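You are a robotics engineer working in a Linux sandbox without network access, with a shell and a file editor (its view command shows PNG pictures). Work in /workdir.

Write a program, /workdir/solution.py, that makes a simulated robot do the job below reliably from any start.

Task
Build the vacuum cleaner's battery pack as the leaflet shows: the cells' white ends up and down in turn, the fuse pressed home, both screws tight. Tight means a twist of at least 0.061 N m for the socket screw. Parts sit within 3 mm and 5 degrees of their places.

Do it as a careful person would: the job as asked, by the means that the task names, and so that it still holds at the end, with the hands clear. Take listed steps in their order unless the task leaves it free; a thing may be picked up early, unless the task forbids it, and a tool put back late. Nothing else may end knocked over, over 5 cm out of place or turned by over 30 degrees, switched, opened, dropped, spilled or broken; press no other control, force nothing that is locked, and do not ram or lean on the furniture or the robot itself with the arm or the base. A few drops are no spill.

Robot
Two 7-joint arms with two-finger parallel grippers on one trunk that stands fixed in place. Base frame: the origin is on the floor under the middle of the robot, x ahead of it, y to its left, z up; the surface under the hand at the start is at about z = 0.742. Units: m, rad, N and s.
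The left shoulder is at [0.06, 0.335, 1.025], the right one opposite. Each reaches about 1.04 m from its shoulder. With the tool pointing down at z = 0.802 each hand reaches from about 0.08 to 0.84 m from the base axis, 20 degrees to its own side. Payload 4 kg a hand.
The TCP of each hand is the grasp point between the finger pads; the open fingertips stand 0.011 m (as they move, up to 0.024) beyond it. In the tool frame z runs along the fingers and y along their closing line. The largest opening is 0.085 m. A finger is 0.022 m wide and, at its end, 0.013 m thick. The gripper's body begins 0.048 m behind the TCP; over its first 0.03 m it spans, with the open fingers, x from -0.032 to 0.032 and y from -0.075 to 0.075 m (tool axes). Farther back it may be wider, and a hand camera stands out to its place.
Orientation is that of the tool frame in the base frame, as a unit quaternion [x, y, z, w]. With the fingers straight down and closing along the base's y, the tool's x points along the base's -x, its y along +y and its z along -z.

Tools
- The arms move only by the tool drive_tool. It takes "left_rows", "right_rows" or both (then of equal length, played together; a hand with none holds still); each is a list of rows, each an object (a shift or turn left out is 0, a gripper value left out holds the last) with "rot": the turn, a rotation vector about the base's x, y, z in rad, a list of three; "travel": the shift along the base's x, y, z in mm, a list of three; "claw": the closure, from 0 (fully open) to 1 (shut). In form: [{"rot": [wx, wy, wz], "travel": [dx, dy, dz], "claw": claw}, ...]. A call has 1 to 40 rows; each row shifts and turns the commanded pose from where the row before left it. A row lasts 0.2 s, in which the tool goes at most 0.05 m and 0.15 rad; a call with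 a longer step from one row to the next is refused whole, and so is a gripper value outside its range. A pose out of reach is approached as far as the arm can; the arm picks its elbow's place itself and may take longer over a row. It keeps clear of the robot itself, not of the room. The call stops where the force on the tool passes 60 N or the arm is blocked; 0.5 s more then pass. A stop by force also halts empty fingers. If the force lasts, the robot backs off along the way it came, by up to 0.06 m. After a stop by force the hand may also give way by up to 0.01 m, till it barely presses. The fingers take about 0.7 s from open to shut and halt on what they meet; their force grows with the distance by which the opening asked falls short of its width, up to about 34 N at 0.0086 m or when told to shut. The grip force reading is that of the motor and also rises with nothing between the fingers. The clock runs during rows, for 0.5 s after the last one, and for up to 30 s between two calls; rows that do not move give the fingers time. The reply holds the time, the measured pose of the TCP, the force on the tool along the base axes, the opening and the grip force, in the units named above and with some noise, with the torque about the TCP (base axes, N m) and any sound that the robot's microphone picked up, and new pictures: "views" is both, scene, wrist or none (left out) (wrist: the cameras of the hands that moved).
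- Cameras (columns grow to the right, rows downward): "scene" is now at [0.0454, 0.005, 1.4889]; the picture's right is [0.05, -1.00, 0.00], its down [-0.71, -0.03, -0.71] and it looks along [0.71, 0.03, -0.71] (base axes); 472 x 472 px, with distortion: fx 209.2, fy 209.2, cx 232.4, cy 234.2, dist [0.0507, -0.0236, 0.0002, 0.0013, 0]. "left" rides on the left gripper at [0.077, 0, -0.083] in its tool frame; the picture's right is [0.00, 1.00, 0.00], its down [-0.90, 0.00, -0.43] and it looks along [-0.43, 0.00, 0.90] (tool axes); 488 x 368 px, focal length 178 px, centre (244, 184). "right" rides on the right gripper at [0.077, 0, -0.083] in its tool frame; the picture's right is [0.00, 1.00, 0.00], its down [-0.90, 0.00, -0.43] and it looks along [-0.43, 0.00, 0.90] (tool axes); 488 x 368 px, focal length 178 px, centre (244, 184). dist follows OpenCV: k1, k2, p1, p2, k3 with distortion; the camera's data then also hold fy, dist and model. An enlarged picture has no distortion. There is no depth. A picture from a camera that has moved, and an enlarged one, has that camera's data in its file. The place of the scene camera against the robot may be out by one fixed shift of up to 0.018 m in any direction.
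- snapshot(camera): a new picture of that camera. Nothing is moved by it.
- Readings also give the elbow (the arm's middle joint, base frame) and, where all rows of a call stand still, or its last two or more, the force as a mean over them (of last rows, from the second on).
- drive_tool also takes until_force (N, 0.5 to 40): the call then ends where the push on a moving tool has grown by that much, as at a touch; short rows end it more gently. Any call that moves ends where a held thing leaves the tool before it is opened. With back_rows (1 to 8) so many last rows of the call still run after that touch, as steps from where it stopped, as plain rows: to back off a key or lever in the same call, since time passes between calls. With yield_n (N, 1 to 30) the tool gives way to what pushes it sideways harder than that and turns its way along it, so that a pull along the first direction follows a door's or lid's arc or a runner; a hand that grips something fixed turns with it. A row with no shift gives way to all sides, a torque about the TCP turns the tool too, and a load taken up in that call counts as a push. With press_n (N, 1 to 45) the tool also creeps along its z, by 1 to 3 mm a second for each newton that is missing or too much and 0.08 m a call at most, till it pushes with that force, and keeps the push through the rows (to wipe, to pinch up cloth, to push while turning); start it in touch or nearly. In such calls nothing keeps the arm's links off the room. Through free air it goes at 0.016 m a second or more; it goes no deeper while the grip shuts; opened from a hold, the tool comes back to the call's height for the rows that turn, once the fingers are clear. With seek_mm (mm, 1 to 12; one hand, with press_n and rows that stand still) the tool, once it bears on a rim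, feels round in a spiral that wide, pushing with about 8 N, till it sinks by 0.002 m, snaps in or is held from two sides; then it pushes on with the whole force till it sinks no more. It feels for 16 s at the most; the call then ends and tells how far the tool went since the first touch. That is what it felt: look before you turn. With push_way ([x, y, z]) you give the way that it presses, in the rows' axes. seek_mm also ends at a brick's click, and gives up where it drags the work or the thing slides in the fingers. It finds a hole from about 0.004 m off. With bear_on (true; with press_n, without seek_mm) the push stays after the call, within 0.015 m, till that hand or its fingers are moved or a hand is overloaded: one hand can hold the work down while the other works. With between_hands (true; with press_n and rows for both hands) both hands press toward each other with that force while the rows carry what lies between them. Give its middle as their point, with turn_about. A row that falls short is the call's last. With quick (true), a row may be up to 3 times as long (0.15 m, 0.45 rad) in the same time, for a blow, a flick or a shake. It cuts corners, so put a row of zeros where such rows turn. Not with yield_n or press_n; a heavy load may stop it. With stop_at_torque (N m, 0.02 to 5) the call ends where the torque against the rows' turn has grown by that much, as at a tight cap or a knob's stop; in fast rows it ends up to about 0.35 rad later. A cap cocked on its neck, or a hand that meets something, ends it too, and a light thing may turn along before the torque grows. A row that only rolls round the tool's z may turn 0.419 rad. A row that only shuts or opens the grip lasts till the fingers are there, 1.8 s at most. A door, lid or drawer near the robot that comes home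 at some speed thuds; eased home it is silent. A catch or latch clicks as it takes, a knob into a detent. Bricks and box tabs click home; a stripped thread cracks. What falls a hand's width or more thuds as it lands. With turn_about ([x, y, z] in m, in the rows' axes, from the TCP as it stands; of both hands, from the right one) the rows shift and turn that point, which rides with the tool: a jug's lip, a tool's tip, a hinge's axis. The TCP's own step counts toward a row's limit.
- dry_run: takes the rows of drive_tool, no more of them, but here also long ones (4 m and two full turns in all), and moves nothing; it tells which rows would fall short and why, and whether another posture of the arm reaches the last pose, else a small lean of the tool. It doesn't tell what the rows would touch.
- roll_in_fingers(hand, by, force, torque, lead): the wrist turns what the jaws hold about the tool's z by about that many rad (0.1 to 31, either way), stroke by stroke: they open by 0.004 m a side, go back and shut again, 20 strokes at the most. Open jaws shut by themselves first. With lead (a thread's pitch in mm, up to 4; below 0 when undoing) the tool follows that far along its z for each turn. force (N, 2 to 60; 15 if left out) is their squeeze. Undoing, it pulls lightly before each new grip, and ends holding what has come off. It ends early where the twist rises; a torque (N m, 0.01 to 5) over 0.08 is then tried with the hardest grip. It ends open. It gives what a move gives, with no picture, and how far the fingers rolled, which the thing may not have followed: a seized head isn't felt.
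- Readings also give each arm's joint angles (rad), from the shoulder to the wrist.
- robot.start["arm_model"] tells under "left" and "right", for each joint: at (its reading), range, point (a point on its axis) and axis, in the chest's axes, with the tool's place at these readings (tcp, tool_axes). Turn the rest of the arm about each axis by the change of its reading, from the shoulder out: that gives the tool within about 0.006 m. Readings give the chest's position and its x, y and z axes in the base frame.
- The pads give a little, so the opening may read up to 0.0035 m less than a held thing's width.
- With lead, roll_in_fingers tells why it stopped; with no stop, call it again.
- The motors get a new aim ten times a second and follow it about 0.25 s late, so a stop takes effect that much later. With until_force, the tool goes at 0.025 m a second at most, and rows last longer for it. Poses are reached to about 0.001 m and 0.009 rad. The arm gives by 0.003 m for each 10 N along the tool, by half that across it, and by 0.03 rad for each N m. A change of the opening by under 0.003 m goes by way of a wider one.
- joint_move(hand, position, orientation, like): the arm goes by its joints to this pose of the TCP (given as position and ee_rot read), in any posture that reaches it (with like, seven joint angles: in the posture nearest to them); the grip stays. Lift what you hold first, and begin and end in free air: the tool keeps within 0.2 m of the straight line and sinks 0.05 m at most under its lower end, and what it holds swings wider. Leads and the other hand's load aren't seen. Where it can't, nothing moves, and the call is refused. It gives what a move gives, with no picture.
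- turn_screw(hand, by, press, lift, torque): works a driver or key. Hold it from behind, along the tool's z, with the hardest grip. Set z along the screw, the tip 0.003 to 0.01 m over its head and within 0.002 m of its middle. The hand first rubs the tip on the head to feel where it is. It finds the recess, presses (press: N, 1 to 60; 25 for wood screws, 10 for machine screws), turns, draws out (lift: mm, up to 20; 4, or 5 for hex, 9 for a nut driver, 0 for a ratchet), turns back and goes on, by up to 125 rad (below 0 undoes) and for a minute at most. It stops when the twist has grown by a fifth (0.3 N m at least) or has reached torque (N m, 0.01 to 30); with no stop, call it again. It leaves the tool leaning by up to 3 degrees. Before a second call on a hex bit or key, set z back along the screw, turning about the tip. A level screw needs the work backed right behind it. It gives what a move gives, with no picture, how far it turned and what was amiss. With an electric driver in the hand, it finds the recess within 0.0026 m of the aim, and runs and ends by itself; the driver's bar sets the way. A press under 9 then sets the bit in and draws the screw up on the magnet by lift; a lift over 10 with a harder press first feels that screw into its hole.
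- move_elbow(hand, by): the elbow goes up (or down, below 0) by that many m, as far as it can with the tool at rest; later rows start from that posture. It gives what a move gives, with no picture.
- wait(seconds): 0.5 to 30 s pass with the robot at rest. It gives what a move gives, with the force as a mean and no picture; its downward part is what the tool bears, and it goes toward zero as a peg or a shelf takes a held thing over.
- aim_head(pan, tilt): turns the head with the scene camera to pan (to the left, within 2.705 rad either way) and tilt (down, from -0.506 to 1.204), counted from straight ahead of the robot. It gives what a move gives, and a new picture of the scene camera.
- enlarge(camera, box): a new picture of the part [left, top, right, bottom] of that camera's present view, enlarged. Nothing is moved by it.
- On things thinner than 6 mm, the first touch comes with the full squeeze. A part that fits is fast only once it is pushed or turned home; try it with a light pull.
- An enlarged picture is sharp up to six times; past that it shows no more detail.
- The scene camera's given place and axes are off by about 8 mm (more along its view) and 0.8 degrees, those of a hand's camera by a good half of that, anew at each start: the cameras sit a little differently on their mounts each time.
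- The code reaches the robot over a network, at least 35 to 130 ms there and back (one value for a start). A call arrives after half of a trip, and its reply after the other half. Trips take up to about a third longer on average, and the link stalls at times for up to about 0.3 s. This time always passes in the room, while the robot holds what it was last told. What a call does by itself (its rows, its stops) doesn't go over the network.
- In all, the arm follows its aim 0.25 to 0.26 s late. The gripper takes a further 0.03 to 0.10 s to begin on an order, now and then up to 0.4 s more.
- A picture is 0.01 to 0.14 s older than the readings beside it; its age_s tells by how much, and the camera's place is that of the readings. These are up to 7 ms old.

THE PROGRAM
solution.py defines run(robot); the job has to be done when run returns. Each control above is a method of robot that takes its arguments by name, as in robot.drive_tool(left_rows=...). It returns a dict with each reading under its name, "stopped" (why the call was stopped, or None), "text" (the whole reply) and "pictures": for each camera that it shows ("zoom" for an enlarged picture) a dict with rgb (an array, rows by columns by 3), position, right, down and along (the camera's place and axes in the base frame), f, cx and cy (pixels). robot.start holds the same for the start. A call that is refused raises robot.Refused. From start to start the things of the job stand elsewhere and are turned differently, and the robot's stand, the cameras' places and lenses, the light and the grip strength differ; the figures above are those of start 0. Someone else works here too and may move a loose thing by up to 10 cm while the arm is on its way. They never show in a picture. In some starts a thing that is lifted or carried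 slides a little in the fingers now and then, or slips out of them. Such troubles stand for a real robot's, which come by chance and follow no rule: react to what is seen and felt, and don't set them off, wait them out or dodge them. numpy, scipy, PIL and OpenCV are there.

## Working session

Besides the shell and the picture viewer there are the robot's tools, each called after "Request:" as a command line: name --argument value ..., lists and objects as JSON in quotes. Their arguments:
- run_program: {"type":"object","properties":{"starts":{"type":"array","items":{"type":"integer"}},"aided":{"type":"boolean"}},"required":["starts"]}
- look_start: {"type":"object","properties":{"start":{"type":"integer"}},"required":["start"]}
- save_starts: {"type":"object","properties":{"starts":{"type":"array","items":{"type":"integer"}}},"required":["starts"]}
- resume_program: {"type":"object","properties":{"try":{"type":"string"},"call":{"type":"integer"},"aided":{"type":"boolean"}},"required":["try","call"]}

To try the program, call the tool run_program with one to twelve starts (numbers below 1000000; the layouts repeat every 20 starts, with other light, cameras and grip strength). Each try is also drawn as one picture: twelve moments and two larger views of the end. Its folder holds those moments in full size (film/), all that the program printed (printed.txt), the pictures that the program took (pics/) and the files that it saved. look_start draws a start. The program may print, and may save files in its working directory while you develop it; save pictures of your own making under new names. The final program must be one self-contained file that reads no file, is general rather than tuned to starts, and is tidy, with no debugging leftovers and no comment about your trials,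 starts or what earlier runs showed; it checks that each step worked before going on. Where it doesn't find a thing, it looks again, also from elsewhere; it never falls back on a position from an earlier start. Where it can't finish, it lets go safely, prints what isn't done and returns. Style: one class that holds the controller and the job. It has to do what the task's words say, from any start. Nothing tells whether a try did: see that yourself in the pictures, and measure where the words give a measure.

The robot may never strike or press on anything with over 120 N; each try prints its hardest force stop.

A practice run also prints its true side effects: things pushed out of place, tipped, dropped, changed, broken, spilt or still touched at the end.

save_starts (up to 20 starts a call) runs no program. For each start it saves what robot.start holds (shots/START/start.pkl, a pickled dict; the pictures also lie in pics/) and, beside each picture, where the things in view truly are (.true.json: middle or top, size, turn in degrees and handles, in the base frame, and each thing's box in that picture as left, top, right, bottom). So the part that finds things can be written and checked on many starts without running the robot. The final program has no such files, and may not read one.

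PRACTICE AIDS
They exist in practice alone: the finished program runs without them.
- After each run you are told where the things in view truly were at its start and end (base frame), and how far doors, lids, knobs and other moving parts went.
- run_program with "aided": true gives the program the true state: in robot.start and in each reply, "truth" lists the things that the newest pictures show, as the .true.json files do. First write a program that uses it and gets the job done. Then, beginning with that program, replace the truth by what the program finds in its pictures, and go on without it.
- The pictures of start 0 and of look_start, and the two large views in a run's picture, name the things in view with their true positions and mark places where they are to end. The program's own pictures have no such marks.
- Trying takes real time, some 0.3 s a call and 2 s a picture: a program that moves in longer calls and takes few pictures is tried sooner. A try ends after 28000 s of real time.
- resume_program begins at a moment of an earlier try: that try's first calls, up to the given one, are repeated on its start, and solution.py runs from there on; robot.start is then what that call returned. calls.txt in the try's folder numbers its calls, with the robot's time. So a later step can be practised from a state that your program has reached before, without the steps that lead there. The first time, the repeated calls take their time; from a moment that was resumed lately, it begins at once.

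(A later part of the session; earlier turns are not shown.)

```bash
cd /workdir; cat src/a_head* src/b_parts*
```

```text
"""Builds the vacuum cleaner's battery pack with two arms.

Lengths are in mm and heights count from the work mat. Poses are 4 x 4 matrices.
A part's own frame has x along its length and z up, with the origin under its middle.
"""
import itertools
import math
from collections import Counter
from types import SimpleNamespace

import cv2
import numpy as np
from numpy.linalg import inv, norm
from scipy.spatial.transform import Rotation

PI = math.pi
HANDS = ('left', 'right')
OTHER = {'left': 'right', 'right': 'left'}
SIDE = {'left': 1, 'right': -1}
Setback = RuntimeError


def shift(x=0.0, y=0.0, z=0.0):
    pose = np.eye(4)
    pose[:3, 3] = x, y, z
    return pose


def turn(x=0.0, y=0.0, z=0.0):
    pose = np.eye(4)
    pose[:3, :3] = Rotation.from_rotvec([x, y, z]).as_matrix()
    return pose


def carry(pose, points):
    """The points, given in the frame of the pose, in the frame that the pose is given in."""
    return np.asarray(points, float) @ pose[:3, :3].T + pose[:3, 3]


def step_between(start, goal):
    """The shift and the rotation vector that lead from one pose to another."""
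    return goal[:3, 3] - start[:3, 3], Rotation.from_matrix(goal[:3, :3] @ start[:3, :3].T).as_rotvec()


def turned_in_place(pose, rotation):
    return shift(*pose[:3, 3]) @ turn(*rotation) @ shift(*-pose[:3, 3]) @ pose


def heading(pose):
    """The turn about z that points the same way as a pose."""
    return turn(z=math.atan2(pose[1, 0], pose[0, 0]))


def wrap(angle):
    return (angle + PI) % (2 * PI) - PI


def unit(vectors):
    return vectors / (norm(vectors, axis=-1, keepdims=True) + 1e-12)


def swing(source, target):
    """The shortest rotation vector that turns one direction into another."""
    axis = np.cross(source, target)
    return unit(axis) * math.atan2(norm(axis), np.dot(source, target))


def penalty(value, easy, limit):
    """A cost that is nothing up to the easy value, grows towards the limit and is endless past it."""
    share = (value - easy) / (limit - easy)
    return math.inf if share > 1 else 5 * max(share, 0) ** 2


def ways(count):
    """That many turns about z, evenly spread."""
    return [turn(z=2 * PI * index / count) for index in range(count)]


def kind(name):
    return name.rstrip(' 123456')


def tip_length(opening):
    """How far the fingertips stand beyond the TCP."""
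    return 24 - (opening / 2 - 5) ** 2 / 108


def solid(paint, size, low, high, at=(0, 0), top=None, top_at=None, radius=0.0, facets=3):
    """An upright convex body: a box of a size (length, width) or a round one of a diameter.

    Its top may have another size and middle. It keeps its face planes, and points along its edges
    with their directions and the normals of the two faces that meet there.
    """
    rings = []
    for measure, middle, height in ((size, at, low), (top or size, top_at or at, high)):
        round_body = np.isscalar(measure)
        half = np.broadcast_to(measure, 2) / 2
        corner = half[0] if round_body else radius
        count = 2 * facets if round_body else facets if radius else 1
        angles = (np.arange(4 * count) + 0.5) * PI / 2 / count
        ways = np.stack([np.cos(angles), np.sin(angles)], 1)
        ring = middle + np.sign(ways) * (half - corner) + ways * corner / math.cos(PI / 4 / count)
        rings.append(np.column_stack([ring, np.full(len(ring), height)]))
    bottom, crown = rings
    walls = unit(np.cross(np.roll(bottom, -1, 0) - bottom, crown - bottom))
    up = np.tile([0.0, 0.0, 1.0], (len(walls), 1))
    starts = np.vstack([bottom, crown, bottom])
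    runs = np.vstack([np.roll(bottom, -1, 0), np.roll(crown, -1, 0), crown]) - starts
    faces = np.stack([np.vstack([walls] * 3), np.vstack([-up, up, np.roll(walls, 1, 0)])], 1)
    lengths = norm(runs, axis=1)
    counts = np.round(lengths / (0.4 + 0.012 * max(np.max(size), high - low))).astype(int)
    counts[:2 * len(walls)] = np.maximum(counts[:2 * len(walls)], 1)
    edge = np.repeat(np.arange(len(runs)), counts)
    share = np.concatenate([(np.arange(n) + 0.5) / n for n in counts if n])
    return SimpleNamespace(
        paint=paint, corners=np.vstack(rings), normals=np.vstack([walls, [[0, 0, -1], [0, 0, 1]]]),
        offsets=np.r_[(walls * bottom).sum(1), -low, high],
        points=starts[edge] + share[:, None] * runs[edge], directions=unit(runs)[edge], faces=faces[edge])


def mark(paint, size, height, at=(0, 0), **shape):
    """A flat patch, or the mouth of a hole, that shows on a level face."""
    return solid(paint, size, height - 0.03, height + 0.03, at, **shape)


def placed(solids, pose):
    turned = pose[:3, :3].T
    return [SimpleNamespace(paint=body.paint, corners=carry(pose, body.corners), normals=body.normals @ turned,
                            offsets=body.offsets + body.normals @ turned @ pose[:3, 3], points=carry(pose, body.points),
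                            directions=body.directions @ turned, faces=body.faces @ turned) for body in solids]


def corners(solids):
    return np.vstack([body.corners for body in solids])


def gap(solids, points):
    """How far each point lies outside of the solids; below zero where it is inside."""
    return np.min([(points @ body.normals.T - body.offsets).max(1) for body in solids], axis=0)


def cloud(solids):
    """Points that are spread over the faces of the solids."""
    points = [corners(solids)]
    for body in solids:
        low, high = body.corners.min(0), body.corners.max(0)
        pitch = max(high - low) / 8
        steps = [np.linspace(start, end, int((end - start) / pitch) + 2) for start, end in zip(low, high)]
        grid = np.stack(np.meshgrid(*steps), -1).reshape(-1, 3)
        points.append(grid[np.abs(gap([body], grid) + pitch / 2) < pitch / 2 + 0.01])
    return np.vstack(points)


def gripper(opening):
    """The solids of a hand, in its tool frame."""
    tip, pad = tip_length(opening), opening / 2
    solids = [solid('dark', (128, 90), -260, -135, (26, 0), radius=25), solid('dark', (30, 26), -115, -81, (83, 0)),
              solid('dark', (92, 76), -200, -83, (-8, 0), radius=20), solid('dark', (64, 84), -100, -48)]
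    for side in (-1, 1):
        solids += [solid('dark', (22, 13), tip - 37, tip, (0, side * (pad + 6.5))),
                   solid('dark', (39, 50), -48, tip - 37, (0, side * 50), top=(27, 25), top_at=(0, side * (pad + 12.5))),
                   solid('dark', (39, 50), -95, -48, (0, side * 50))]
    return solids


def cast(solids, origins, directions):
    """For each ray, the index of the first solid that it meets (-1 if none) and how far along."""
    first, reach = np.full(len(directions), -1), np.full(len(directions), np.inf)
    for index, body in enumerate(solids):
        rate = directions @ body.normals.T + 1e-12
        along = (body.offsets - origins @ body.normals.T) / rate
        enter = np.where(rate < 0, along, -np.inf).max(1)
        hit = (enter < np.where(rate > 0, along, np.inf).min(1)) & (enter < reach) & (enter > 0)
        first[hit], reach[hit] = index, enter[hit]
    return first, reach


def sample(image, pixels):
    """The image at these pixels (an array with two leading axes); zero outside of it."""
    pixels = pixels.astype(np.float32)
    return cv2.remap(image, pixels[..., 0], pixels[..., 1], cv2.INTER_LINEAR)


DOWN = turn(y=PI)
CAMERA_MOUNT = shift(77, 0, -83.3) @ turn(y=-0.4444) @ turn(z=PI / 2)
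FOCAL_LENGTH = 178.5
PICTURE_SIZE = np.array([488, 368])
CLEAR_OF_FINGERS = [101, 0, 387, 215]
FULL_OPENING = 85.2
UPPER_ARM, FOREARM, WRIST_LENGTH = 421, 314, 310
GRID_PITCH = 50
STAGE = 60
HOOD_TOP = 99
SCREW_PRESS = 8
TWIST = 0.11
TRIES = 6

POCKETS = [-52.5, -31.5, -10.5, 10.5, 31.5, 52.5]
POSTS = [-75, 75]
PEGS = [-46, 36]
FUSE_SLOT = -14
CELLS = [f'cell {number}' for number in (1, 3, 5, 2, 4, 6)]
SCREWS = ['screw 1', 'screw 2']
PARTS = ['lower carrier', *CELLS, 'upper carrier', 'board', 'fuse', 'hood', *SCREWS]
STEPS = [('survey', 'work area'), *[('install', name) for name in PARTS], *[('tighten', name) for name in SCREWS],
         ('stow', 'driver')]
CORNERS = list(itertools.product((-1, 1), repeat=2))

SHAPES = {
    'base': [solid('dark', (170.4, 39.8), 0, 9.8, radius=4), solid('orange', (13, 18), 2, 9, (-91.5, 0))]
    + [body for x in POSTS for body in (
        solid('dark', 11.2, 9.8, 96.7, (x, 0)), solid('dark', (8, 3), 9.8, 82, (x * 1.053, 0)),
        solid('dark', (3, 34), 9.8, 82, (x, 0)), solid('dark', (3, 34), 82, 96, (x, 0), top=(3, 19)))]
    + [mark('light', (6, 1.8), 9.8, (x, -16.6)) for x in POCKETS]
    + [mark('light', (1.8, 6), 9.8, (x, -16.6)) for x in POCKETS[::2]],
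    'jig': [solid('yellow', (36.5, 13.3), 0, 7, (80.25 * x, 27.35 * y)) for x, y in CORNERS]
    + [solid('yellow', (12.8, 24), 0, 7, (92.1 * x, 22 * y)) for x, y in CORNERS],
    'lower carrier': [solid('dark', (130, 24.9), 0, 13, radius=3)] + [mark('metal', 19.5, 13, (x, 0)) for x in POCKETS],
    'upper carrier': [solid('light', (130, 24.7), 0, 10.3, radius=3), mark('red', (7.2, 23.8), 10.3, (-60.2, 0))]
    + [solid('metal', 3, 10.3, 17, (x, 0)) for x in PEGS] + [mark('metal', 19, 0, (x, 0)) for x in POCKETS],
    'board': [solid('green', (111.4, 23.7), 0, 1.6), solid('light', (11.7, 19.8), 1.6, 9.6, (49.2, 0)),
              solid('dark', (23.6, 11.4), 1.6, 8.6, (FUSE_SLOT, 0))]
    + [mark('metal', 4.2, z, (x, 0)) for x in PEGS for z in (0, 1.6)],
    'cell': [solid('blue', 17.7, 0, 50.3), solid('light', 17.7, 50.3, 65)],
    'fuse': [solid('yellow', (18.5, 4.8), 6, 17.7)] + [solid('metal', (5, 0.8), 0, 6, (x, 0)) for x in (-4.5, 4.5)],
    'hood': [solid('red', (170, 39.8), 0, 86.5, radius=4.8), solid('red', (170, 39.8), 86.5, 89, top=(167, 37), radius=4.8)]
    + [mark('metal', 5.2, 89, (x, 0)) for x in POSTS],
    'screw': [solid('metal', 8.4, 16, 21), solid('metal', 4.8, 0, 16), mark('light', 7.3, 21), mark('metal', 4.4, 21.05)],
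    'driver': [solid('dark', 23, 84, 125.6, facets=1), solid('orange', 18.1, 62.5, 74, top=23.2, facets=1),
               solid('orange', 23.1, 74, 84, facets=1), solid('orange', 23.1, 125.6, 138.3, facets=1),
               solid('orange', 23.1, 138.3, 145, top=14, facets=1), solid('metal', 4.7, 11, 62.5), solid('dark', 3.5, 0, 11)],
    'stand': [solid('dark', 58, 0, 8), solid('dark', 20, 8, 46)],
}


def lying(shape, **rotation):
    """The pose of a shape that is turned over and rests on the mat."""
    body = carry(turn(**rotation), corners(SHAPES[shape]))
    return shift(*-(body.min(0) + body.max(0))[:2] / 2, -body[:, 2].min()) @ turn(**rotation)


# The ways in which each thing usually rests, and with them those in which it may land after a fall.
RESTING = {
    'base': [shift()], 'lower carrier': [shift()], 'upper carrier': [shift()], 'hood': [shift()],
    'board': [shift(), shift(z=13), shift(z=9.2) @ turn(x=PI)],
    'cell': [shift(-32.5, 0, 13) @ turn(y=PI / 2)],
    'fuse': [shift(0, 9, 2.5) @ turn(x=PI / 2)],
    'screw': [shift()],
    'driver': [shift(z=8)], 'stand': [shift()], 'jig': [shift()],
}
ON_PEGS = 0.497
FALLEN = {
    'lower carrier': [{'x': PI}, {'x': PI / 2}], 'hood': [{'x': PI}, {'x': PI / 2}],
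    'upper carrier': [{'x': side * angle} for side in (-1, 1) for angle in (PI - ON_PEGS, PI / 2)],
    'cell': [{'y': PI / 2}, {}, {'x': PI}], 'fuse': [{'y': PI / 2}], 'screw': [{'y': 1.44}, {'x': PI}],
    'driver': [{'y': PI / 2}],
}
ANY_WAY = {shape: poses + [lying(shape, **rotation) for rotation in FALLEN.get(shape, [])] for shape, poses in RESTING.items()}

# Each colour: paint, log red/green, log blue/green, log brightness against the mat, spread of hue and of brightness.
COLOURS = [
    ('mat', -0.19, 0.15, -0.1, 0.035, 0.5), ('mat', -0.13, 0.10, 0.25, 0.03, 0.25),
    ('dark', 0.0, 0.03, -0.9, 0.05, 0.5), ('light', 0.0, -0.03, 0.55, 0.05, 0.3),
    ('light', -0.05, 0.03, 0.85, 0.08, 0.15),
    ('green', -0.69, -0.41, -0.2, 0.15, 0.5), ('green', -0.3, -0.2, 0.2, 0.07, 0.4),
    ('blue', -0.6, 0.55, -0.2, 0.15, 0.5), ('tan', 0.17, -0.28, 0.2, 0.06, 0.4),
    ('yellow', 0.18, -1.05, 0.25, 0.17, 0.4), ('yellow', 0.1, -0.6, 0.6, 0.1, 0.3), ('yellow', 0.05, -0.32, 0.7, 0.06, 0.15),
    ('red', 0.93, 0.01, -0.7, 0.16, 0.5), ('red', 0.4, 0.0, 0.0, 0.1, 0.5), ('orange', 0.52, -0.73, 0.0, 0.14, 0.5)]
PAINTS = sorted({colour[0] for colour in COLOURS})
MAP_PITCH = 2
WORK_AREA = np.array([[-170, -470], [370, 450]])
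SYMMETRY = {'lower carrier': 2, 'hood': 2, 'fuse': 2, 'driver': 8, 'jig': 2, 'stand': 24, 'cell': 24, 'screw': 24}
PLACINGS = {'lower carrier': 2, 'hood': 2, 'fuse': 2, 'cell': 2, 'screw': 12}
BULKY = ['hood', 'board', 'upper carrier']
NUDGES = [(0, 0), (0, 0), (1.2, 0), (-1.2, 0), (0, 1.2), (0, -1.2), (0, 0)]
LEVEL = [10, 10, 0.05, 0.001, 0.001, 0.3]
TILTED = [10, 10, 8, 0.2, 0.2, 0.3]
IN_HOLE = [1, 1, 1, 0.005, 0.005, 0.01]
IN_PACK = [2, 2, 0.3, 0.005, 0.005, 0.03]
CLEAR_FIT, GOOD_FIT, FAIR_FIT = 0.85, 0.55, 0.38
SLIDES = [(0, 0), (0, 6), (0, -6), (5, 0), (-5, 0), (0, 13), (0, 19)]

# For each part: how far above its seat it first meets it, the force that it goes in with, how wide it may feel
# for its way in, and the point on which it is pressed home, with the force for that.
FITTING = {
    'lower carrier': (6, 6, 3, (0, 0, 13), 10),
    'cell': (11, 5, 3, None, 0),
    'upper carrier': (7, 5, 0, (-5, 0, 10.3), 10),
    'board': (7, 4, 0, (FUSE_SLOT, 0, 8.6), 6),
    'fuse': (7, 14, 0, (0, 0, 17.7), 20),
    'hood': (88, 8, 3, (0, 0, 89), 12),
    'screw': (8, 3, 3, None, 0),
    'driver': (38, 5, 3, None, 0),
}


def grasps(shape, frame, tips, width, opening, offsets=(0,), tilts=(0, -10, 10, -20, 20), skews=(0,), around=1, cost=0):
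    """Ways to hold a part, each with the tool's pose in the part's frame and a cost for a poor hold.

    The frame gives the tool's axes, and the fingertips reach to the point tips. The tool may move from there along
    its x, tilt about its closing line and stand at several angles around the part's z. It may also come in askew,
    to keep clear of something beside the part, which then squares up between the pads.
    """
    pad = np.mgrid[-10.5:11, 0:1, -36.5:0].reshape(3, -1).T + [0, width / 2 - 0.9, 0]
    solids = gripper(opening) + gripper(width)[4:]
    points, back, found = cloud(solids), shift(z=-tip_length(width)), []
    for way, offset, tilt, skew, flip in itertools.product(
            ways(2 * around)[:around], offsets, np.radians(tilts), np.radians(skews), ways(2)):
        end = way @ shift(*tips) @ frame @ shift(offset, 0, -11 * abs(math.sin(tilt))) @ turn(y=tilt) @ flip
        area = (gap(SHAPES[shape], carry(end, pad)) < 0).sum() + 1e-3
        found.append(SimpleNamespace(
            pose=end @ back, entry=end @ turn(x=skew) @ back, width=width, opening=opening, solids=solids, points=points,
            cost=cost + 100 / area + abs(offset) / 12 + 8 * abs(tilt) + 50 * abs(skew)))
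    return found


ALONG = (0, -15, 15, -30, 30, -45, 45)
NEAR_ENDS = {'offsets': (-42, 42), 'tilts': (0, -20, 20)}
SIDEWAYS = turn(y=PI / 2)
GRASPS = {
    'lower carrier': grasps('lower carrier', DOWN, (0, 0, 7), 24.9, 38, ALONG)
    + grasps('lower carrier', DOWN, (0, 0, 7), 24.9, 36, ALONG, (0,), (-10, 10))
    + grasps('lower carrier', shift(), (0, 0, 10), 24.9, 38, **NEAR_ENDS)
    + grasps('lower carrier', turn(x=PI / 2), (0, -3, 6.5), 13, 26, **NEAR_ENDS),
    'upper carrier': grasps('upper carrier', DOWN, (0, 0, 1.5), 24.7, 38, ALONG)
    + grasps('upper carrier', DOWN, (0, 0, 4), 24.7, 32, ALONG, (0,), (-7, 7))
    + [grasp for side in (-1, 1)
       for grasp in grasps('upper carrier', turn(x=side * ON_PEGS), (0, -3.3 * side, 11.3), 26.4, 39, **NEAR_ENDS)
       + grasps('upper carrier', turn(x=side * PI / 2), (0, -3 * side, 5.15), 10.3, 24, (-22, 55), (0, -20, 20))],
    'board': grasps('board', DOWN, (FUSE_SLOT, 0, 2.6), 11.4, 22)
    + grasps('board', DOWN, (FUSE_SLOT, 0, 3.5), 11.4, 20, tilts=(0,), skews=(-7, 7))
    + grasps('board', shift(), (25, 0, 5.6), 23.7, 34, (0, -8, 8)),
    'cell': grasps('cell', SIDEWAYS, (3, 0, 32.5), 17.7, 21.5, (-11, 11), (0, -10, 10))
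    + grasps('cell', DOWN, (0, 0, 43), 17.7, 32, tilts=(0,)) + grasps('cell', shift(), (0, 0, 22), 17.7, 32, tilts=(0,)),
    'fuse': grasps('fuse', turn(z=-PI / 2) @ SIDEWAYS, (0, -1.7, 0), 18.5, 28, (0, -6, -12, -18), (0, -5, 5, -10, 10, -20, 20))
    + grasps('fuse', turn(x=PI / 2), (0, -1.8, 8.85), 17.7, 27, tilts=(0,), cost=3)
    + grasps('fuse', DOWN, (0, 0, 12), 4.8, 16, tilts=(0,)) + grasps('fuse', SIDEWAYS, (1, 0, -1), 4.8, 16, tilts=(0,)),
    'hood': grasps('hood', DOWN, (0, 0, 62), 39.8, 56, (0, -20, 20, -40, 40), skews=(0, -7, 7))
    + grasps('hood', shift(), (0, 0, 27), 39.8, 56, (0, -40, 40), (0, -20, 20))
    + [grasp for x in (-84, 84) for angle, y, z in ((0.52, -5.4, 13), (0.73, -7.9, 9.5), (0.94, -9.2, 5))
       for grasp in grasps('hood', turn(x=angle) @ turn(z=PI / 2), (x, y, z), 2, 16, tilts=(0,))],
    'screw': grasps('screw', DOWN, (0, 0, 10), 8.4, 19, around=6)
    + grasps('screw', turn(y=0.13) @ SIDEWAYS, (1.4, 0, -3.5), 4.8, 15, tilts=(0,))
    + grasps('screw', shift(), (0, 0, 7), 4.8, 15, tilts=(0,), around=3),
    'driver': grasps('driver', DOWN, (0, 0, 90), 23, 42, tilts=(0,), around=4)
    + grasps('driver', DOWN, (0, 0, 103), 23, 42, tilts=(0,), around=4, cost=1)
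    + grasps('driver', SIDEWAYS, (8, 0, 80), 23, 42, tilts=(0, 20, 30), around=4, cost=5),
}
```

```bash
cd /workdir; cat src/c_motion* src/d_vision*
```

```text
class BatteryPackJob:
    """Controls the robot through the whole job."""

    def __init__(self, robot):
        self.robot = robot
        self.readings = dict(robot.start)
        self.origin = np.array([0.0, 0.0, 742.0])
        self.mounts = {hand: CAMERA_MOUNT for hand in HANDS}
        self.reading_errors = {hand: [] for hand in HANDS}
        self.hues = {hand: np.zeros((160, 160)) for hand in HANDS}
        self.area = self.clutter = None
        self.places = {}
        self.first_places = {}
        self.load = None
        self.tried = None
        self.failures = Counter()
        self.done = set()

    # ---- moving the arms ----

    def send(self, control, **arguments):
        """Calls a control of the robot, and raises a setback where the load is lost or an arm is held up."""
        reply = getattr(self.robot, control)(**arguments)
        self.readings.update(reply)
        stop, load = reply['stopped'] or '', self.load
        if 'left the tool' in stop:
            self.readings.update(self.robot.wait(seconds=2))
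        if load and abs(self.opening(load.hand) - load.grasp.width) > 3.5:
            self.load = None
            self.places[load.name] = shift(*self.pose(load.hand)[:2, 3]) @ RESTING[kind(load.name)][0]
            raise Setback(f'the {load.name} has slipped out of the {load.hand} hand')
        if any(words in stop for words in ('left the tool', 'passed its limit', 'was blocked')):
            raise Setback(stop)
        return reply

    def pose(self, hand):
        error = np.median(self.reading_errors[hand] or [np.zeros(3)], axis=0)
        pose = shift(*np.array(self.readings[hand + '_position']) * 1000 - error - self.origin)
        pose[:3, :3] = Rotation.from_quat(self.readings[hand + '_ee_rot']).as_matrix()
        return pose

    def opening(self, hand):
        return self.readings[hand + '_width'] * 1000

    def roll(self, hand):
        """How far the last joint is turned from the middle of its range, anticlockwise as seen from behind."""
        return -SIDE[hand] * self.readings[hand + '_joint angles'][6]

    def shoulder(self, hand):
        return np.array([60, 335 * SIDE[hand], 1025]) - self.origin

    def bearing(self, hand, point):
        """The direction in which a point lies from a shoulder."""
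        x, y = np.asarray(point)[:2] - self.shoulder(hand)[:2]
        return math.atan2(y, x)

    def stretch(self, hand, pose):
        return norm(carry(pose, [0, 0, -WRIST_LENGTH]) - self.shoulder(hand))

    @staticmethod
    def lean_and_yaw(pose):
        lean = swing([0, 0, -1], pose[:3, 2])
        upright = turn(*-lean) @ pose
        return lean, math.atan2(-upright[1, 0], -upright[0, 0])

    def upright(self, pose, point):
        """A pose at a point with the fingers straight down, turned like another pose."""
        return shift(*point) @ turn(z=self.lean_and_yaw(pose)[1]) @ DOWN

    def wrist_angles(self, hand, pose):
        """How far the wrist is bent, and rolled from the middle of its range, at a pose with the elbow up."""
        way = carry(pose, [0, 0, -WRIST_LENGTH]) - self.shoulder(hand)
        reach = norm(way)
        drop = math.acos(np.clip((FOREARM ** 2 + reach ** 2 - UPPER_ARM ** 2) / (2 * FOREARM * reach), -1, 1))
        x, y, z = (math.cos(drop) * way / reach + math.sin(drop) * unit(way * way[2] - [0, 0, reach ** 2])) @ pose[:3, :3]
        return math.acos(z), math.atan2(y, x)

    def strain(self, hand, pose):
        """A cost for a pose near the limits of an arm."""
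        stretch, (bend, twist) = self.stretch(hand, pose), self.wrist_angles(hand, pose)
        return (penalty(stretch, 690, 727) + penalty(stretch, 300, 258) + penalty(abs(twist), 2.3, 2.85)
                + penalty(bend, 0.4, 0.1) + penalty(bend, 1.8, 2.05))

    def hand_at(self, hand, point, twist=0.0):
        return shift(*point) @ turn(z=self.bearing(hand, point) + PI + twist) @ DOWN

    def within_reach(self, hand, pose):
        """The pose, leaned about the TCP as far as the arm needs to get there."""
        bearing = self.bearing(hand, pose[:3, 3])
        outward = np.array([math.sin(bearing), -math.cos(bearing), 0]) * 0.02
        for _ in range(30):
            stretch = self.stretch(hand, pose)
            if 265 < stretch < 722:
                break
            pose = turned_in_place(pose, outward if stretch > 500 else -outward)
        return pose

    def drive(self, paths, step=45, opening=None, **options):
        """Leads the hands through their lists of poses; gives the reason for a stop."""
        rows, sweep = {hand: [] for hand in paths}, 0.44 if options.get('quick') else 0.148
        for hand, path in paths.items():
            for start, goal in zip([self.pose(hand)] + path, path):
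                travel, rotation = step_between(start, goal)
                count = math.ceil(max(norm(travel) / step, norm(rotation) / sweep, 1e-6))
                rows[hand] += [{'travel': (travel / count).tolist(), 'rot': (rotation / count).tolist()}] * count
            if opening is not None:
                rows[hand][0] = dict(rows[hand][0], claw=max(0.0, 1 - opening / FULL_OPENING))
        length = max(map(len, rows.values()))
        for first in range(0, length, 40):
            part = {hand + '_rows': (rows[hand] + [{}] * length)[first:min(first + 40, length)] for hand in rows}
            stop = self.send('drive_tool', **part, **options)['stopped']
            if stop:
                return stop
        return None

    def move(self, hand, *path, **options):
        return self.drive({hand: list(path)}, **options)

    def settle(self, hand, goal, tolerance=0.4):
        """Takes out what the friction in the joints has left of the way to the goal."""
        for _ in range(4):
            pose = self.pose(hand)
            travel, rotation = step_between(pose, goal)
            if norm(travel) < tolerance and norm(rotation) < tolerance / 50:
                return
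            self.move(hand, shift(*travel * 0.8) @ turned_in_place(pose, rotation * 0.8))
        if norm(step_between(self.pose(hand), goal)[0]) > 4:
            raise Setback(f'the {hand} hand does not get to its place')

    def set_opening(self, hand, opening):
        self.send('drive_tool', **{hand + '_rows': [{'claw': max(0.0, 1 - opening / FULL_OPENING)}]})

    def raised(self, hand, pose):
        """The pose, lifted till the hand and its load pass over all that stands on the mat."""
        solids = gripper(FULL_OPENING) + gripper(0)
        if self.load and self.load.hand == hand:
            solids += placed(SHAPES[kind(self.load.name)], self.load.pose)
        tallest = 110 if self.load and self.load.name == 'driver' else 153
        return shift(z=max(0, tallest + 25 - carry(pose, corners(solids))[:, 2].min())) @ pose

    def route(self, hand, goal):
        """Poses that lead up, across and to above the goal, with the wrist within its range."""
        start = self.pose(hand)
        (lean, yaw), (goal_lean, goal_yaw) = self.lean_and_yaw(start), self.lean_and_yaw(goal)
        sweep = self.wrist_angles(hand, goal)[1] - self.roll(hand)
        sweep += self.bearing(hand, goal[:3, 3]) - self.bearing(hand, start[:3, 3])
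        sweep += wrap(goal_yaw - yaw - sweep)
        way = goal[:3, 3] - start[:3, 3]
        path = []
        for share in np.linspace(0, 1, 2 + int(max(abs(sweep) / 0.58, norm(way) / 180))):
            pose = shift(*start[:3, 3] + share * way) @ turn(*lean + share * (goal_lean - lean)) @ turn(z=yaw + share * sweep)
            path.append(self.within_reach(hand, self.raised(hand, pose @ DOWN)))
        return path

    def travel(self, hand, goal, **options):
        self.move(hand, *self.route(hand, goal), goal, **options)

    def feel(self, hand, goal, force=8, step=5):
        """Moves slowly towards the goal; tells whether the tool met something on the way."""
        return bool(self.move(hand, goal, step=step, until_force=force))

    def bear(self, hand, force, **options):
        """Has a hand that is in touch or nearly so push down with a force."""
        self.send('drive_tool', **{hand + '_rows': [{}] * 3}, press_n=force, push_way=[0, 0, -1], **options)

    def stand_by(self, hand, work=None):
        """Takes a hand to its own side, clear of where the other will work, and has it watch the base."""
        x, y = self.places['base'][:2, 3]
        room = 245 if work is None else max(245, SIDE[hand] * (work[1] - y) + 260)
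        goal = shift(x + STAGE / 2, y + SIDE[hand] * room, 290) @ turn(z=-SIDE[hand] * PI / 2) @ DOWN @ turn(y=-0.75)
        travel, rotation = step_between(self.pose(hand), goal)
        if SIDE[hand] * travel[1] > 15 or work is None and norm(travel) + 100 * norm(rotation) > 30:
            self.travel(hand, goal)

    def untangle(self, hand):
        """Brings an arm that stands in an unusual posture into the one that the routes count on."""
        usual = np.array([0.0, 0.3, 0.0, 1.5, 0.0, 1.3, 0.0])
        if np.abs(self.readings[hand + '_joint angles'] - usual)[:6].max() > 1.7:
            pose = self.hand_at(hand, [400, 335 * SIDE[hand], 380])
            self.move(hand, shift(*pose[:3, 3] - self.pose(hand)[:3, 3]) @ self.pose(hand))
            self.send('joint_move', hand=hand, position=((pose[:3, 3] + self.origin) / 1000).tolist(),
                      orientation=Rotation.from_matrix(pose[:3, :3]).as_quat().tolist(), like=usual.tolist())

    # ---- seeing ----

    def develop(self, hand, picture):
        """A view: the picture with its camera, and for each paint how likely each pixel shows it."""
        frame = shift(*picture['position'] * 1000 - self.origin)
        axes = np.column_stack([picture[axis] for axis in ('right', 'down', 'along')])
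        frame[:3, :3] = Rotation.from_matrix(axes).as_matrix()
        image = picture['rgb'].astype(np.float32) + 6
        red, green, blue = cv2.split(np.log(cv2.GaussianBlur(image, (0, 0), 0.9)))
        hue = np.stack([red - green, blue - green], -1)
        bluish = hue[(green > 4) & (hue[..., 1] > hue[..., 0] + 0.04)]
        self.hues[hand] += np.histogram2d(*bluish.T, 160, [[-0.4, 0.4]] * 2)[0]
        commonest = cv2.GaussianBlur(self.hues[hand], (0, 0), 2).argmax()
        hue -= (np.array(divmod(commonest, 160)) + 0.5) / 200 - 0.4
        green -= np.median(np.r_[green[norm(hue, axis=-1) < 0.04], np.full(3000, 4.7)])
        paints = {paint: 0 for paint in PAINTS}
        for paint, *tint, light, spread, light_spread in COLOURS:
            off = ((hue + COLOURS[0][1:3] - tint) ** 2).sum(-1) / spread ** 2 + ((green - light) / light_spread) ** 2
            paints[paint] += ((1 + off / 8) ** -5.5 / spread ** 2 / light_spread).astype(np.float32)
        paints['light'] += 1e4 * (image.min(-1) > 240)
        total = sum(paints.values()) + 1e-3
        paints = {paint: share / total for paint, share in paints.items()}
        usual = cv2.medianBlur(picture['rgb'][..., 1].copy(), 21) + 6.0
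        paints['metal'] = np.clip(np.abs(np.log(image[..., 1] / usual)) * 4 - 0.6, 1 - paints['mat'], 1).astype(np.float32)
        hands = placed(gripper(self.opening(hand))[3:], self.pose(hand))
        hands += placed(gripper(self.opening(OTHER[hand])), self.pose(OTHER[hand]))
        return SimpleNamespace(hand=hand, tool=frame @ inv(CAMERA_MOUNT), hands=hands, image=image, paints=paints,
                               focus=picture['f'], centre=np.array([picture['cx'], picture['cy']]) - 0.5)

    def look(self, hands, points=None):
        """A view from each of the hands at rest, enlarged to the points or else to all that the fingers leave free."""
        self.send('wait', seconds=0.5)
        views = []
        for hand in hands:
            box = CLEAR_OF_FINGERS
            if points is not None:
                seen = carry(inv(self.pose(hand) @ self.mounts[hand]), points)
                pixels = PICTURE_SIZE / 2 + FOCAL_LENGTH * seen[:, :2] / np.maximum(seen[:, 2:], 30)
                low, high = (np.clip(end, 0, PICTURE_SIZE) for end in (pixels.min(0), pixels.max(0)))
                half = PICTURE_SIZE / 2 * np.clip(((high - low + 24) / PICTURE_SIZE).max(), 1 / 6, 0.7)
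                middle = np.clip((low + high) / 2, half, PICTURE_SIZE - half)
                box = np.rint(np.r_[middle - half, middle + half]).astype(int).tolist()
            views.append(self.develop(hand, self.send('enlarge', camera=hand, box=box)['pictures']['zoom']))
            reading = np.array(self.readings[hand + '_position']) * 1000 - self.origin
            self.reading_errors[hand].append(reading - views[-1].tool[:3, 3])
        return views

    def camera(self, view):
        return view.tool @ self.mounts[view.hand]

    def project(self, view, points):
        seen = carry(inv(self.camera(view)), points)
        return view.centre + view.focus * seen[..., :2] / np.maximum(seen[..., 2:], 1)

    def rays(self, view, pixels):
        ways = np.column_stack([(pixels - view.centre) / view.focus, np.ones(len(pixels))])
        return unit(ways @ self.camera(view)[:3, :3].T)

    def calibrate(self, views):
        """Finds how the cameras sit on the hands, from the grid that is printed on the mat; tells whether all views agree."""
        lines = []
        for view in views:
            red = view.image[..., 0]
            ridge = cv2.GaussianBlur(red, (0, 0), 0.7) / cv2.GaussianBlur(red, (0, 0), 2) - 1
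            plain = cv2.erode(cv2.blur(view.paints['mat'], (7, 7)), np.ones((7, 7))) > 0.6
            rows, columns = np.nonzero(plain & (ridge > 0.02))
            lines.append((np.column_stack([columns, rows]), np.sqrt(np.minimum(ridge[rows, columns], 0.08) - 0.02)))

        def on_mat(guess):
            for hand, change in zip(HANDS, guess[3:].reshape(2, 6)):
                self.mounts[hand] = CAMERA_MOUNT @ shift(*change[:3]) @ turn(*change[3:] / 300)
            spots = []
            for view, (pixels, _) in zip(views, lines):
                eye, rays = self.camera(view)[:3, 3], self.rays(view, pixels)
                spots.append(eye - rays * eye[2] / rays[:, 2:] - self.places['base'][:3, 3])
            return carry(turn(z=guess[2] / 300), np.vstack(spots))[:, :2] - guess[:2]

        def misses(guess):
            return (on_mat(guess) + GRID_PITCH / 2) % GRID_PITCH - GRID_PITCH / 2

        guess = np.zeros(15)
        strength = np.concatenate([weights for _, weights in lines])
        guess[:2] = np.angle(strength @ np.exp(2j * PI * on_mat(guess) / GRID_PITCH)) * GRID_PITCH / 2 / PI
        for width in np.geomspace(9, 1, 16):
            off = misses(guess)
            slopes = np.stack([(wrap((misses(guess + step) - off) * 2 * PI / GRID_PITCH)).ravel()
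                               for step in np.eye(15) * 0.01], 1) * GRID_PITCH / 2 / PI / 0.01
            weights = (strength[:, None] ** 2 * np.exp(-0.5 * (off / width) ** 2)).ravel()
            guess -= 1.5 * np.linalg.solve(slopes.T * weights @ slopes + np.eye(15) * 0.01, slopes.T * weights @ off.ravel())
< truncated lines 275-282 >
... high).all()]

    def outline(self, view, solids, others):
        """The points where the solids should stand out in a view, with the way out and the paints on both sides."""
        eye = self.camera(view)[:3, 3]
        points, directions, faces = (np.concatenate([getattr(body, field) for body in solids])
                                     for field in ('points', 'directions', 'faces'))
        owners = np.repeat(np.arange(len(solids)), [len(body.points) for body in solids])
        facing = np.einsum('nfk,nk->nf', faces, eye - points) > 0
        pixels = self.project(view, points)
        keep = (facing[:, 0] != facing[:, 1]) & ((pixels > 4) & (pixels < PICTURE_SIZE - 5)).all(1)
        points, owners = points[keep], owners[keep]
        outward = unit(np.cross(directions[keep], points - eye))
        outward *= np.sign((outward * faces[keep].sum(1)).sum(1, keepdims=True))
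        scene = solids + others
        inner, _ = cast(scene, eye, unit(points - 0.3 * outward - eye))
        outer, reach = cast(scene, eye, unit(points + 1.0 * outward - eye))
        paints = np.array([body.paint for body in scene] + ['mat'])
        keep = (inner == owners) & (reach > norm(points - eye, axis=1) - 4) & (paints[inner] != paints[outer])
        return points[keep], outward[keep], paints[inner][keep], paints[outer][keep]

    def edges(self, view, points, outward, inner, outer, span):
        """How far out from each outline point the edge lies, how clearly it shows, and whether it can show at all."""
        pixel = norm(points - self.camera(view)[:3, 3], axis=1, keepdims=True) / view.focus
        pace = np.maximum(span / 12, 0.7 * pixel)
        offsets = np.arange(-16, 17) * pace
        pixels = self.project(view, points[:, None] + offsets[..., None] * outward[:, None])
        colours = sample(view.image, pixels)
        change = norm(colours[:, 5:-3] - colours[:, 3:-5], axis=-1) / np.sqrt(colours[:, 4:-4].sum(-1) + 50)
        evidence = np.where(np.isin(inner, ('metal', 'light')) | (outer == 'metal'), 0.5, 0.15)[:, None]
        showing = np.ones(len(points))
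        for paint in set(PAINTS) & {*inner, *outer}:
            share = sample(view.paints[paint], pixels)
            sense = (inner == paint) * 1.0 - (outer == paint)
            evidence = evidence + np.maximum(sense[:, None] * (share[:, :-8] - share[:, 8:]), 0)
            showing -= 0.85 * (inner == paint) * share[:, [12, 20]].min(1)
        strength = change / (change + 2) * evidence * (colours[:, 8:, 0] * colours[:, :-8, 0] > 0)
        peaks = (change[:, 1:-1] >= change[:, :-2]) & (change[:, 1:-1] > change[:, 2:])
        rated = strength[:, 1:-1] * peaks * np.exp(-0.5 * (offsets[:, 5:-5] / np.maximum(span, 3 * pixel)) ** 2 * 3)
        rows, best = np.arange(len(points)), rated.argmax(1)
        before, at, after = (change[rows, best + k] for k in range(3))
        fine = np.clip((before - after) / (2 * (before - 2 * at + after) - 1e-6), -0.5, 0.5)
        clarity = np.minimum(strength[rows, best + 1] * peaks[rows, best] / 0.4, 1)
        return offsets[rows, best + 5] + fine * pace[:, 0], clarity, showing, pixel[:, 0]

    def fit(self, shape, pose, views, others, slack, pivot=None, span=8.0):
        """Moves a shape until its outline lies on the edges in the views; gives its pose and the share that fits.

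        The slack tells how far it may plausibly shift along and turn about the axes of the pivot.
        """
        if pivot is None:
            pivot = shift(*carry(pose, SHAPES[shape][0].corners.mean(0)))
        change, fitted = np.zeros(6), pose
        scenes = [(view, self.in_line(view, placed(SHAPES[shape], pose), others + view.hands)) for view in views]
        for width in np.r_[np.geomspace(span, 0.8, 6), 0.8]:
            solids = placed(SHAPES[shape], fitted)
            outlines = [(view, self.outline(view, solids, scene)) for view, scene in scenes]
            found = [(*line[:3], *self.edges(view, *line, width)) for view, line in outlines if len(line[0])]
            if not found:
                return pose, 0.0
            points, outward, paints, offsets, clarity, showing, pixel = map(np.concatenate, zip(*found))
            levers = np.hstack([outward @ pivot[:3, :3], np.cross(points - pivot[:3, 3], outward) @ pivot[:3, :3]])
            step, prior, noise = np.zeros(6), np.array(slack, float) ** -2, 0.2 * width + 0.4 * pixel
            for _ in range(5):
                weights = clarity / (1 + ((offsets - levers @ step) / noise / 2) ** 2) ** 2 / noise ** 2 / 6
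                step = np.linalg.solve(levers.T * weights @ levers + np.diag(prior), levers.T * weights @ offsets - prior * change)
            change += step
            fitted = pivot @ shift(*change[:3]) @ turn(*change[3:]) @ inv(pivot) @ pose
        agreed = showing * clarity * (np.abs(offsets - levers @ step) < 0.6 + 0.7 * pixel)
        overall = agreed.sum() / (showing.sum() + 5)
        groups = [paints == paint for paint in set(paints)] + list((outward @ fitted[:3, :3]).T ** 4)
        return fitted, (overall + min((agreed @ group + 4 * overall) / (showing @ group + 4) for group in groups)) / 2

    def best_fit(self, shape, poses, *arguments):
        """The best of the fits that begin at these poses."""
        best = None, -1
        for pose in poses:
            if best[1] < CLEAR_FIT:
                best = max(best, self.fit(shape, pose, *arguments), key=lambda result: result[1])
        return best

    def surroundings(self, *but):
        """The solids of all things whose places are known."""
        return [body for name, pose in self.places.items() if name not in but
                for body in placed(SHAPES[kind(name)], pose)]

    def masks(self, views, solids):
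        """For each view, an image that is 0 where the solids show and 1 elsewhere."""
        masks = [np.ones(view.image.shape[:2], np.float32) for view in views]
        for (view, mask), body in itertools.product(zip(views, masks), solids):
            corners = self.project(view, body.corners).clip(-5000, 5000)
            cv2.fillConvexPoly(mask, cv2.convexHull(corners.round().astype(np.int32)), 0)
        return masks

    def from_above(self, view, image, area, height):
        """An image of a view as a map of an area (its two corners) at a height."""
        frame = inv(self.camera(view)) @ shift(*area[0], height)
        lens = np.array([[view.focus, 0, view.centre[0]], [0, view.focus, view.centre[1]], [0, 0, 1]])
        return cv2.warpPerspective(image, lens @ frame[:3, [1, 0, 3]] * [MAP_PITCH, MAP_PITCH, 1],
                                   np.rint((area[1] - area[0])[::-1] / MAP_PITCH).astype(int),
                                   flags=cv2.WARP_INVERSE_MAP | cv2.INTER_LINEAR)

    def chart(self, views, masks, paint, area, height):
        """Two maps: how much the views agree on a paint at a height, and how well they see each place."""
        total = sum(self.from_above(view, np.dstack([view.paints[paint] * mask, mask]), area, height)
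                    for view, mask in zip(views, masks))
        return total[..., 0] / (total[..., 1] + 0.15), total[..., 1] / (total[..., 1] + 0.15)

    def candidates(self, shape, views, masks, area, rests=RESTING):
        """The likeliest poses of a shape with their scores, by the paints that it would show from above."""
        found = []
        for rest in rests[shape]:
            solids = placed(SHAPES[shape], rest)
            half = int(max(norm(body.corners[:, :2], axis=1).max() for body in solids) / MAP_PITCH) + 6
            spots = np.mgrid[-half:half + 1, -half:half + 1, 100:101].reshape(3, -1).T * MAP_PITCH
            first, depth = (result.reshape(2 * half + 1, -1)
                            for result in cast(solids, spots, np.tile([0, 0, -1], (len(spots), 1))))
            paints = np.array([body.paint for body in solids] + ['mat'])[first]
            paints[(first >= 0) & (solids[0].paint == 'metal')] = 'metal'
            shares = {paint: np.sqrt(np.mean(paints == paint)) for paint in set(paints.flat) - {'mat'}}
            charts = {paint: self.chart(views, masks, paint, area, np.mean(100 * MAP_PITCH - depth[paints == paint]))
                      for paint in shares}
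            agreed, seen = charts[max(shares, key=shares.get)]
            body = (first >= 0).astype(np.float32)
            ring = cv2.dilate(body, np.ones((9, 9))) - cv2.dilate(body, np.ones((3, 3)))

            def mean_under(chart, stamp, yaw):
                stamp = cv2.warpAffine(stamp.astype(np.float32), cv2.getRotationMatrix2D((half, half), yaw, 1), stamp.shape)
                return cv2.filter2D(chart, -1, stamp / stamp.sum(), borderType=cv2.BORDER_CONSTANT)

            yaws = np.arange(0, 360 / (SYMMETRY.get(shape, 1) if abs(rest[2, 2]) > 0.9 else 1), min(15, 220 / half))
            scores = []
            for yaw in yaws:
                matches = [share * mean_under(charts[paint][0] ** 2, paints == paint, yaw) for paint, share in shares.items()]
                match = np.sqrt(np.abs(sum(matches) * matches[np.argmax(list(shares.values()))]))
                scores.append(match * mean_under(seen - agreed, ring, yaw) ** 2 / (mean_under(seen, body, yaw) + 0.2))
            scores = np.array(scores) / math.sqrt(sum(shares.values()) * max(shares.values()))
            for _ in range(4):
                turned, *spot = np.unravel_index(scores.argmax(), scores.shape)
                pose = shift(*area[0] + np.array(spot) * MAP_PITCH) @ turn(z=math.radians(yaws[turned])) @ rest
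                found.append((scores.max(), pose))
                rows, columns = (slice(max(index - half // 2, 0), index + half // 2 + 1) for index in spot)
                scores[np.cos(np.radians(yaws - yaws[turned])) > 0, rows, columns] = 0
        return sorted(found, key=lambda entry: -entry[0])

    def find(self, name, views, area, rests=RESTING, slacks=(LEVEL,), hints=()):
        """Searches an area in the views for a thing; gives its likely poses with their quality, the best first."""
        shape, others = kind(name), self.surroundings(name)
        candidates = self.candidates(shape, views, self.masks(views, others), area, rests)[:5]
        top = candidates[0][0] + 1e-6
        results = []
        for score, pose in [entry for entry in candidates if entry[0] > top / 2] + [(1.2 * top, hint) for hint in hints]:
            for index, slack in enumerate(slacks):
                pose, quality = self.fit(shape, pose, views, others, slack)
                results.append((quality * (score / top) ** 0.3 - 0.06 * index, quality, pose))
        return [(pose, quality) for _, quality, pose in sorted(results, key=lambda entry: -entry[0])]

    def overview(self, middle, twists):
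        """Views from both hands, which turn above the two halves of the work area."""
        views = []
        for twist in twists:
            spots = {hand: self.hand_at(hand, np.r_[middle + [0, 205 * SIDE[hand]], 250], twist * SIDE[hand]) for hand in HANDS}
            self.drive({hand: self.route(hand, spot @ turn(y=-0.26)) for hand, spot in spots.items()})
            views += self.look(HANDS)
        return views

    def close_views(self, name, pose):
        """Two views from different sides of the place where a thing is thought to be."""
        body = carry(pose, corners(SHAPES[kind(name)]))
        middle = np.r_[body.mean(0)[:2], (240 if self.load else 190) + 0.8 * body[:, 2].max()]
        hand = 'left' if middle[1] > self.places['base'][1, 3] - 30 else 'right'
        self.stand_by(OTHER[hand], middle)
        views = []
        for side in (-45, 45):
            self.travel(hand, self.within_reach(hand, self.hand_at(hand, middle) @ shift(-35, side)))
            views += self.look([hand])
        return views

    def recognise(self, name, views, pose):
        """Notes the place of a thing if close views show it near a pose; tells whether they do."""
        area = pose[:2, 3] + [[-170, -170], [170, 170]]
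        for rests, hints in ((RESTING, [pose]), (ANY_WAY, [])):
            found, quality = self.find(name, views, area, rests, (LEVEL, TILTED), hints)[0]
            if quality > GOOD_FIT:
                self.places[name] = found
                return True
        return False

    def locate(self, name):
        """Looks for a thing where it was last, and then all over the work area."""
        if self.recognise(name, self.close_views(name, self.places[name]), self.places[name]):
            return
        for ahead, twists in ((50, (2.25, 0.75, -0.75, -2.25)), (0, (-1.5, 0, 1.5, 2.7))):
            views = self.overview(self.places['base'][:2, 3] + [ahead, 0], twists)
            for pose, _ in self.find(name, views, self.area, ANY_WAY)[:3]:
                if self.recognise(name, self.close_views(name, pose), pose):
                    return
        raise Setback(f'the {name} is nowhere to be seen')

    def find_base(self):
        """Finds the base in its jig and calibrates the cameras; gives views of all around it."""
        for middle in ((450, 50), (400, -100), (400, 200)):
            views = self.overview(np.array(middle), [2.25])
            area = middle + np.array([[-220, -300], [220, 300]])
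            self.places = {'base': self.candidates('jig', views, self.masks(views, []), area)[0][1]}
            views = self.overview(self.places['base'][:2, 3] + [50, 0], (2.25, 0.75, -0.75, -2.25))
            if self.calibrate(views):
                jig, quality = self.fit('jig', self.places['base'], views, self.surroundings(), LEVEL, span=12)
                self.places['jig'] = jig
                self.places['base'], _ = self.best_fit(
                    'base', [jig @ way for way in ways(2)], views, self.surroundings('base'), LEVEL, None, 2)
                if quality > GOOD_FIT:
                    return views
        raise Setback('the base is nowhere to be seen')

    def survey(self, _):
        """Finds the base, the loose parts and the fixtures around them."""
        for hand in HANDS:
            self.untangle(hand)
        views = self.find_base()
        self.area = WORK_AREA + self.places['base'][:2, 3]
        self.places['stand'] = self.find('stand', views, self.area)[0][0]
        self.places['driver'] = self.places['stand'] @ RESTING['driver'][0]
        for name in ('hood', 'board'):
            self.places[name] = self.find(name, views, self.area)[0][0]
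            views += self.close_views(name, self.places[name])
            if not self.recognise(name, views[-2:], self.places[name]):
                self.locate(name)
        for name in ['upper carrier', 'lower carrier', *CELLS, 'fuse', *SCREWS]:
            self.places[name], quality = self.find(name, views, self.area)[0]
            if quality < GOOD_FIT - 0.05:
                self.locate(name)
        self.places.update(zip(CELLS, sorted((self.places[name] for name in CELLS), key=lambda pose: -pose[1, 3])))
        self.chart_clutter(views)
```

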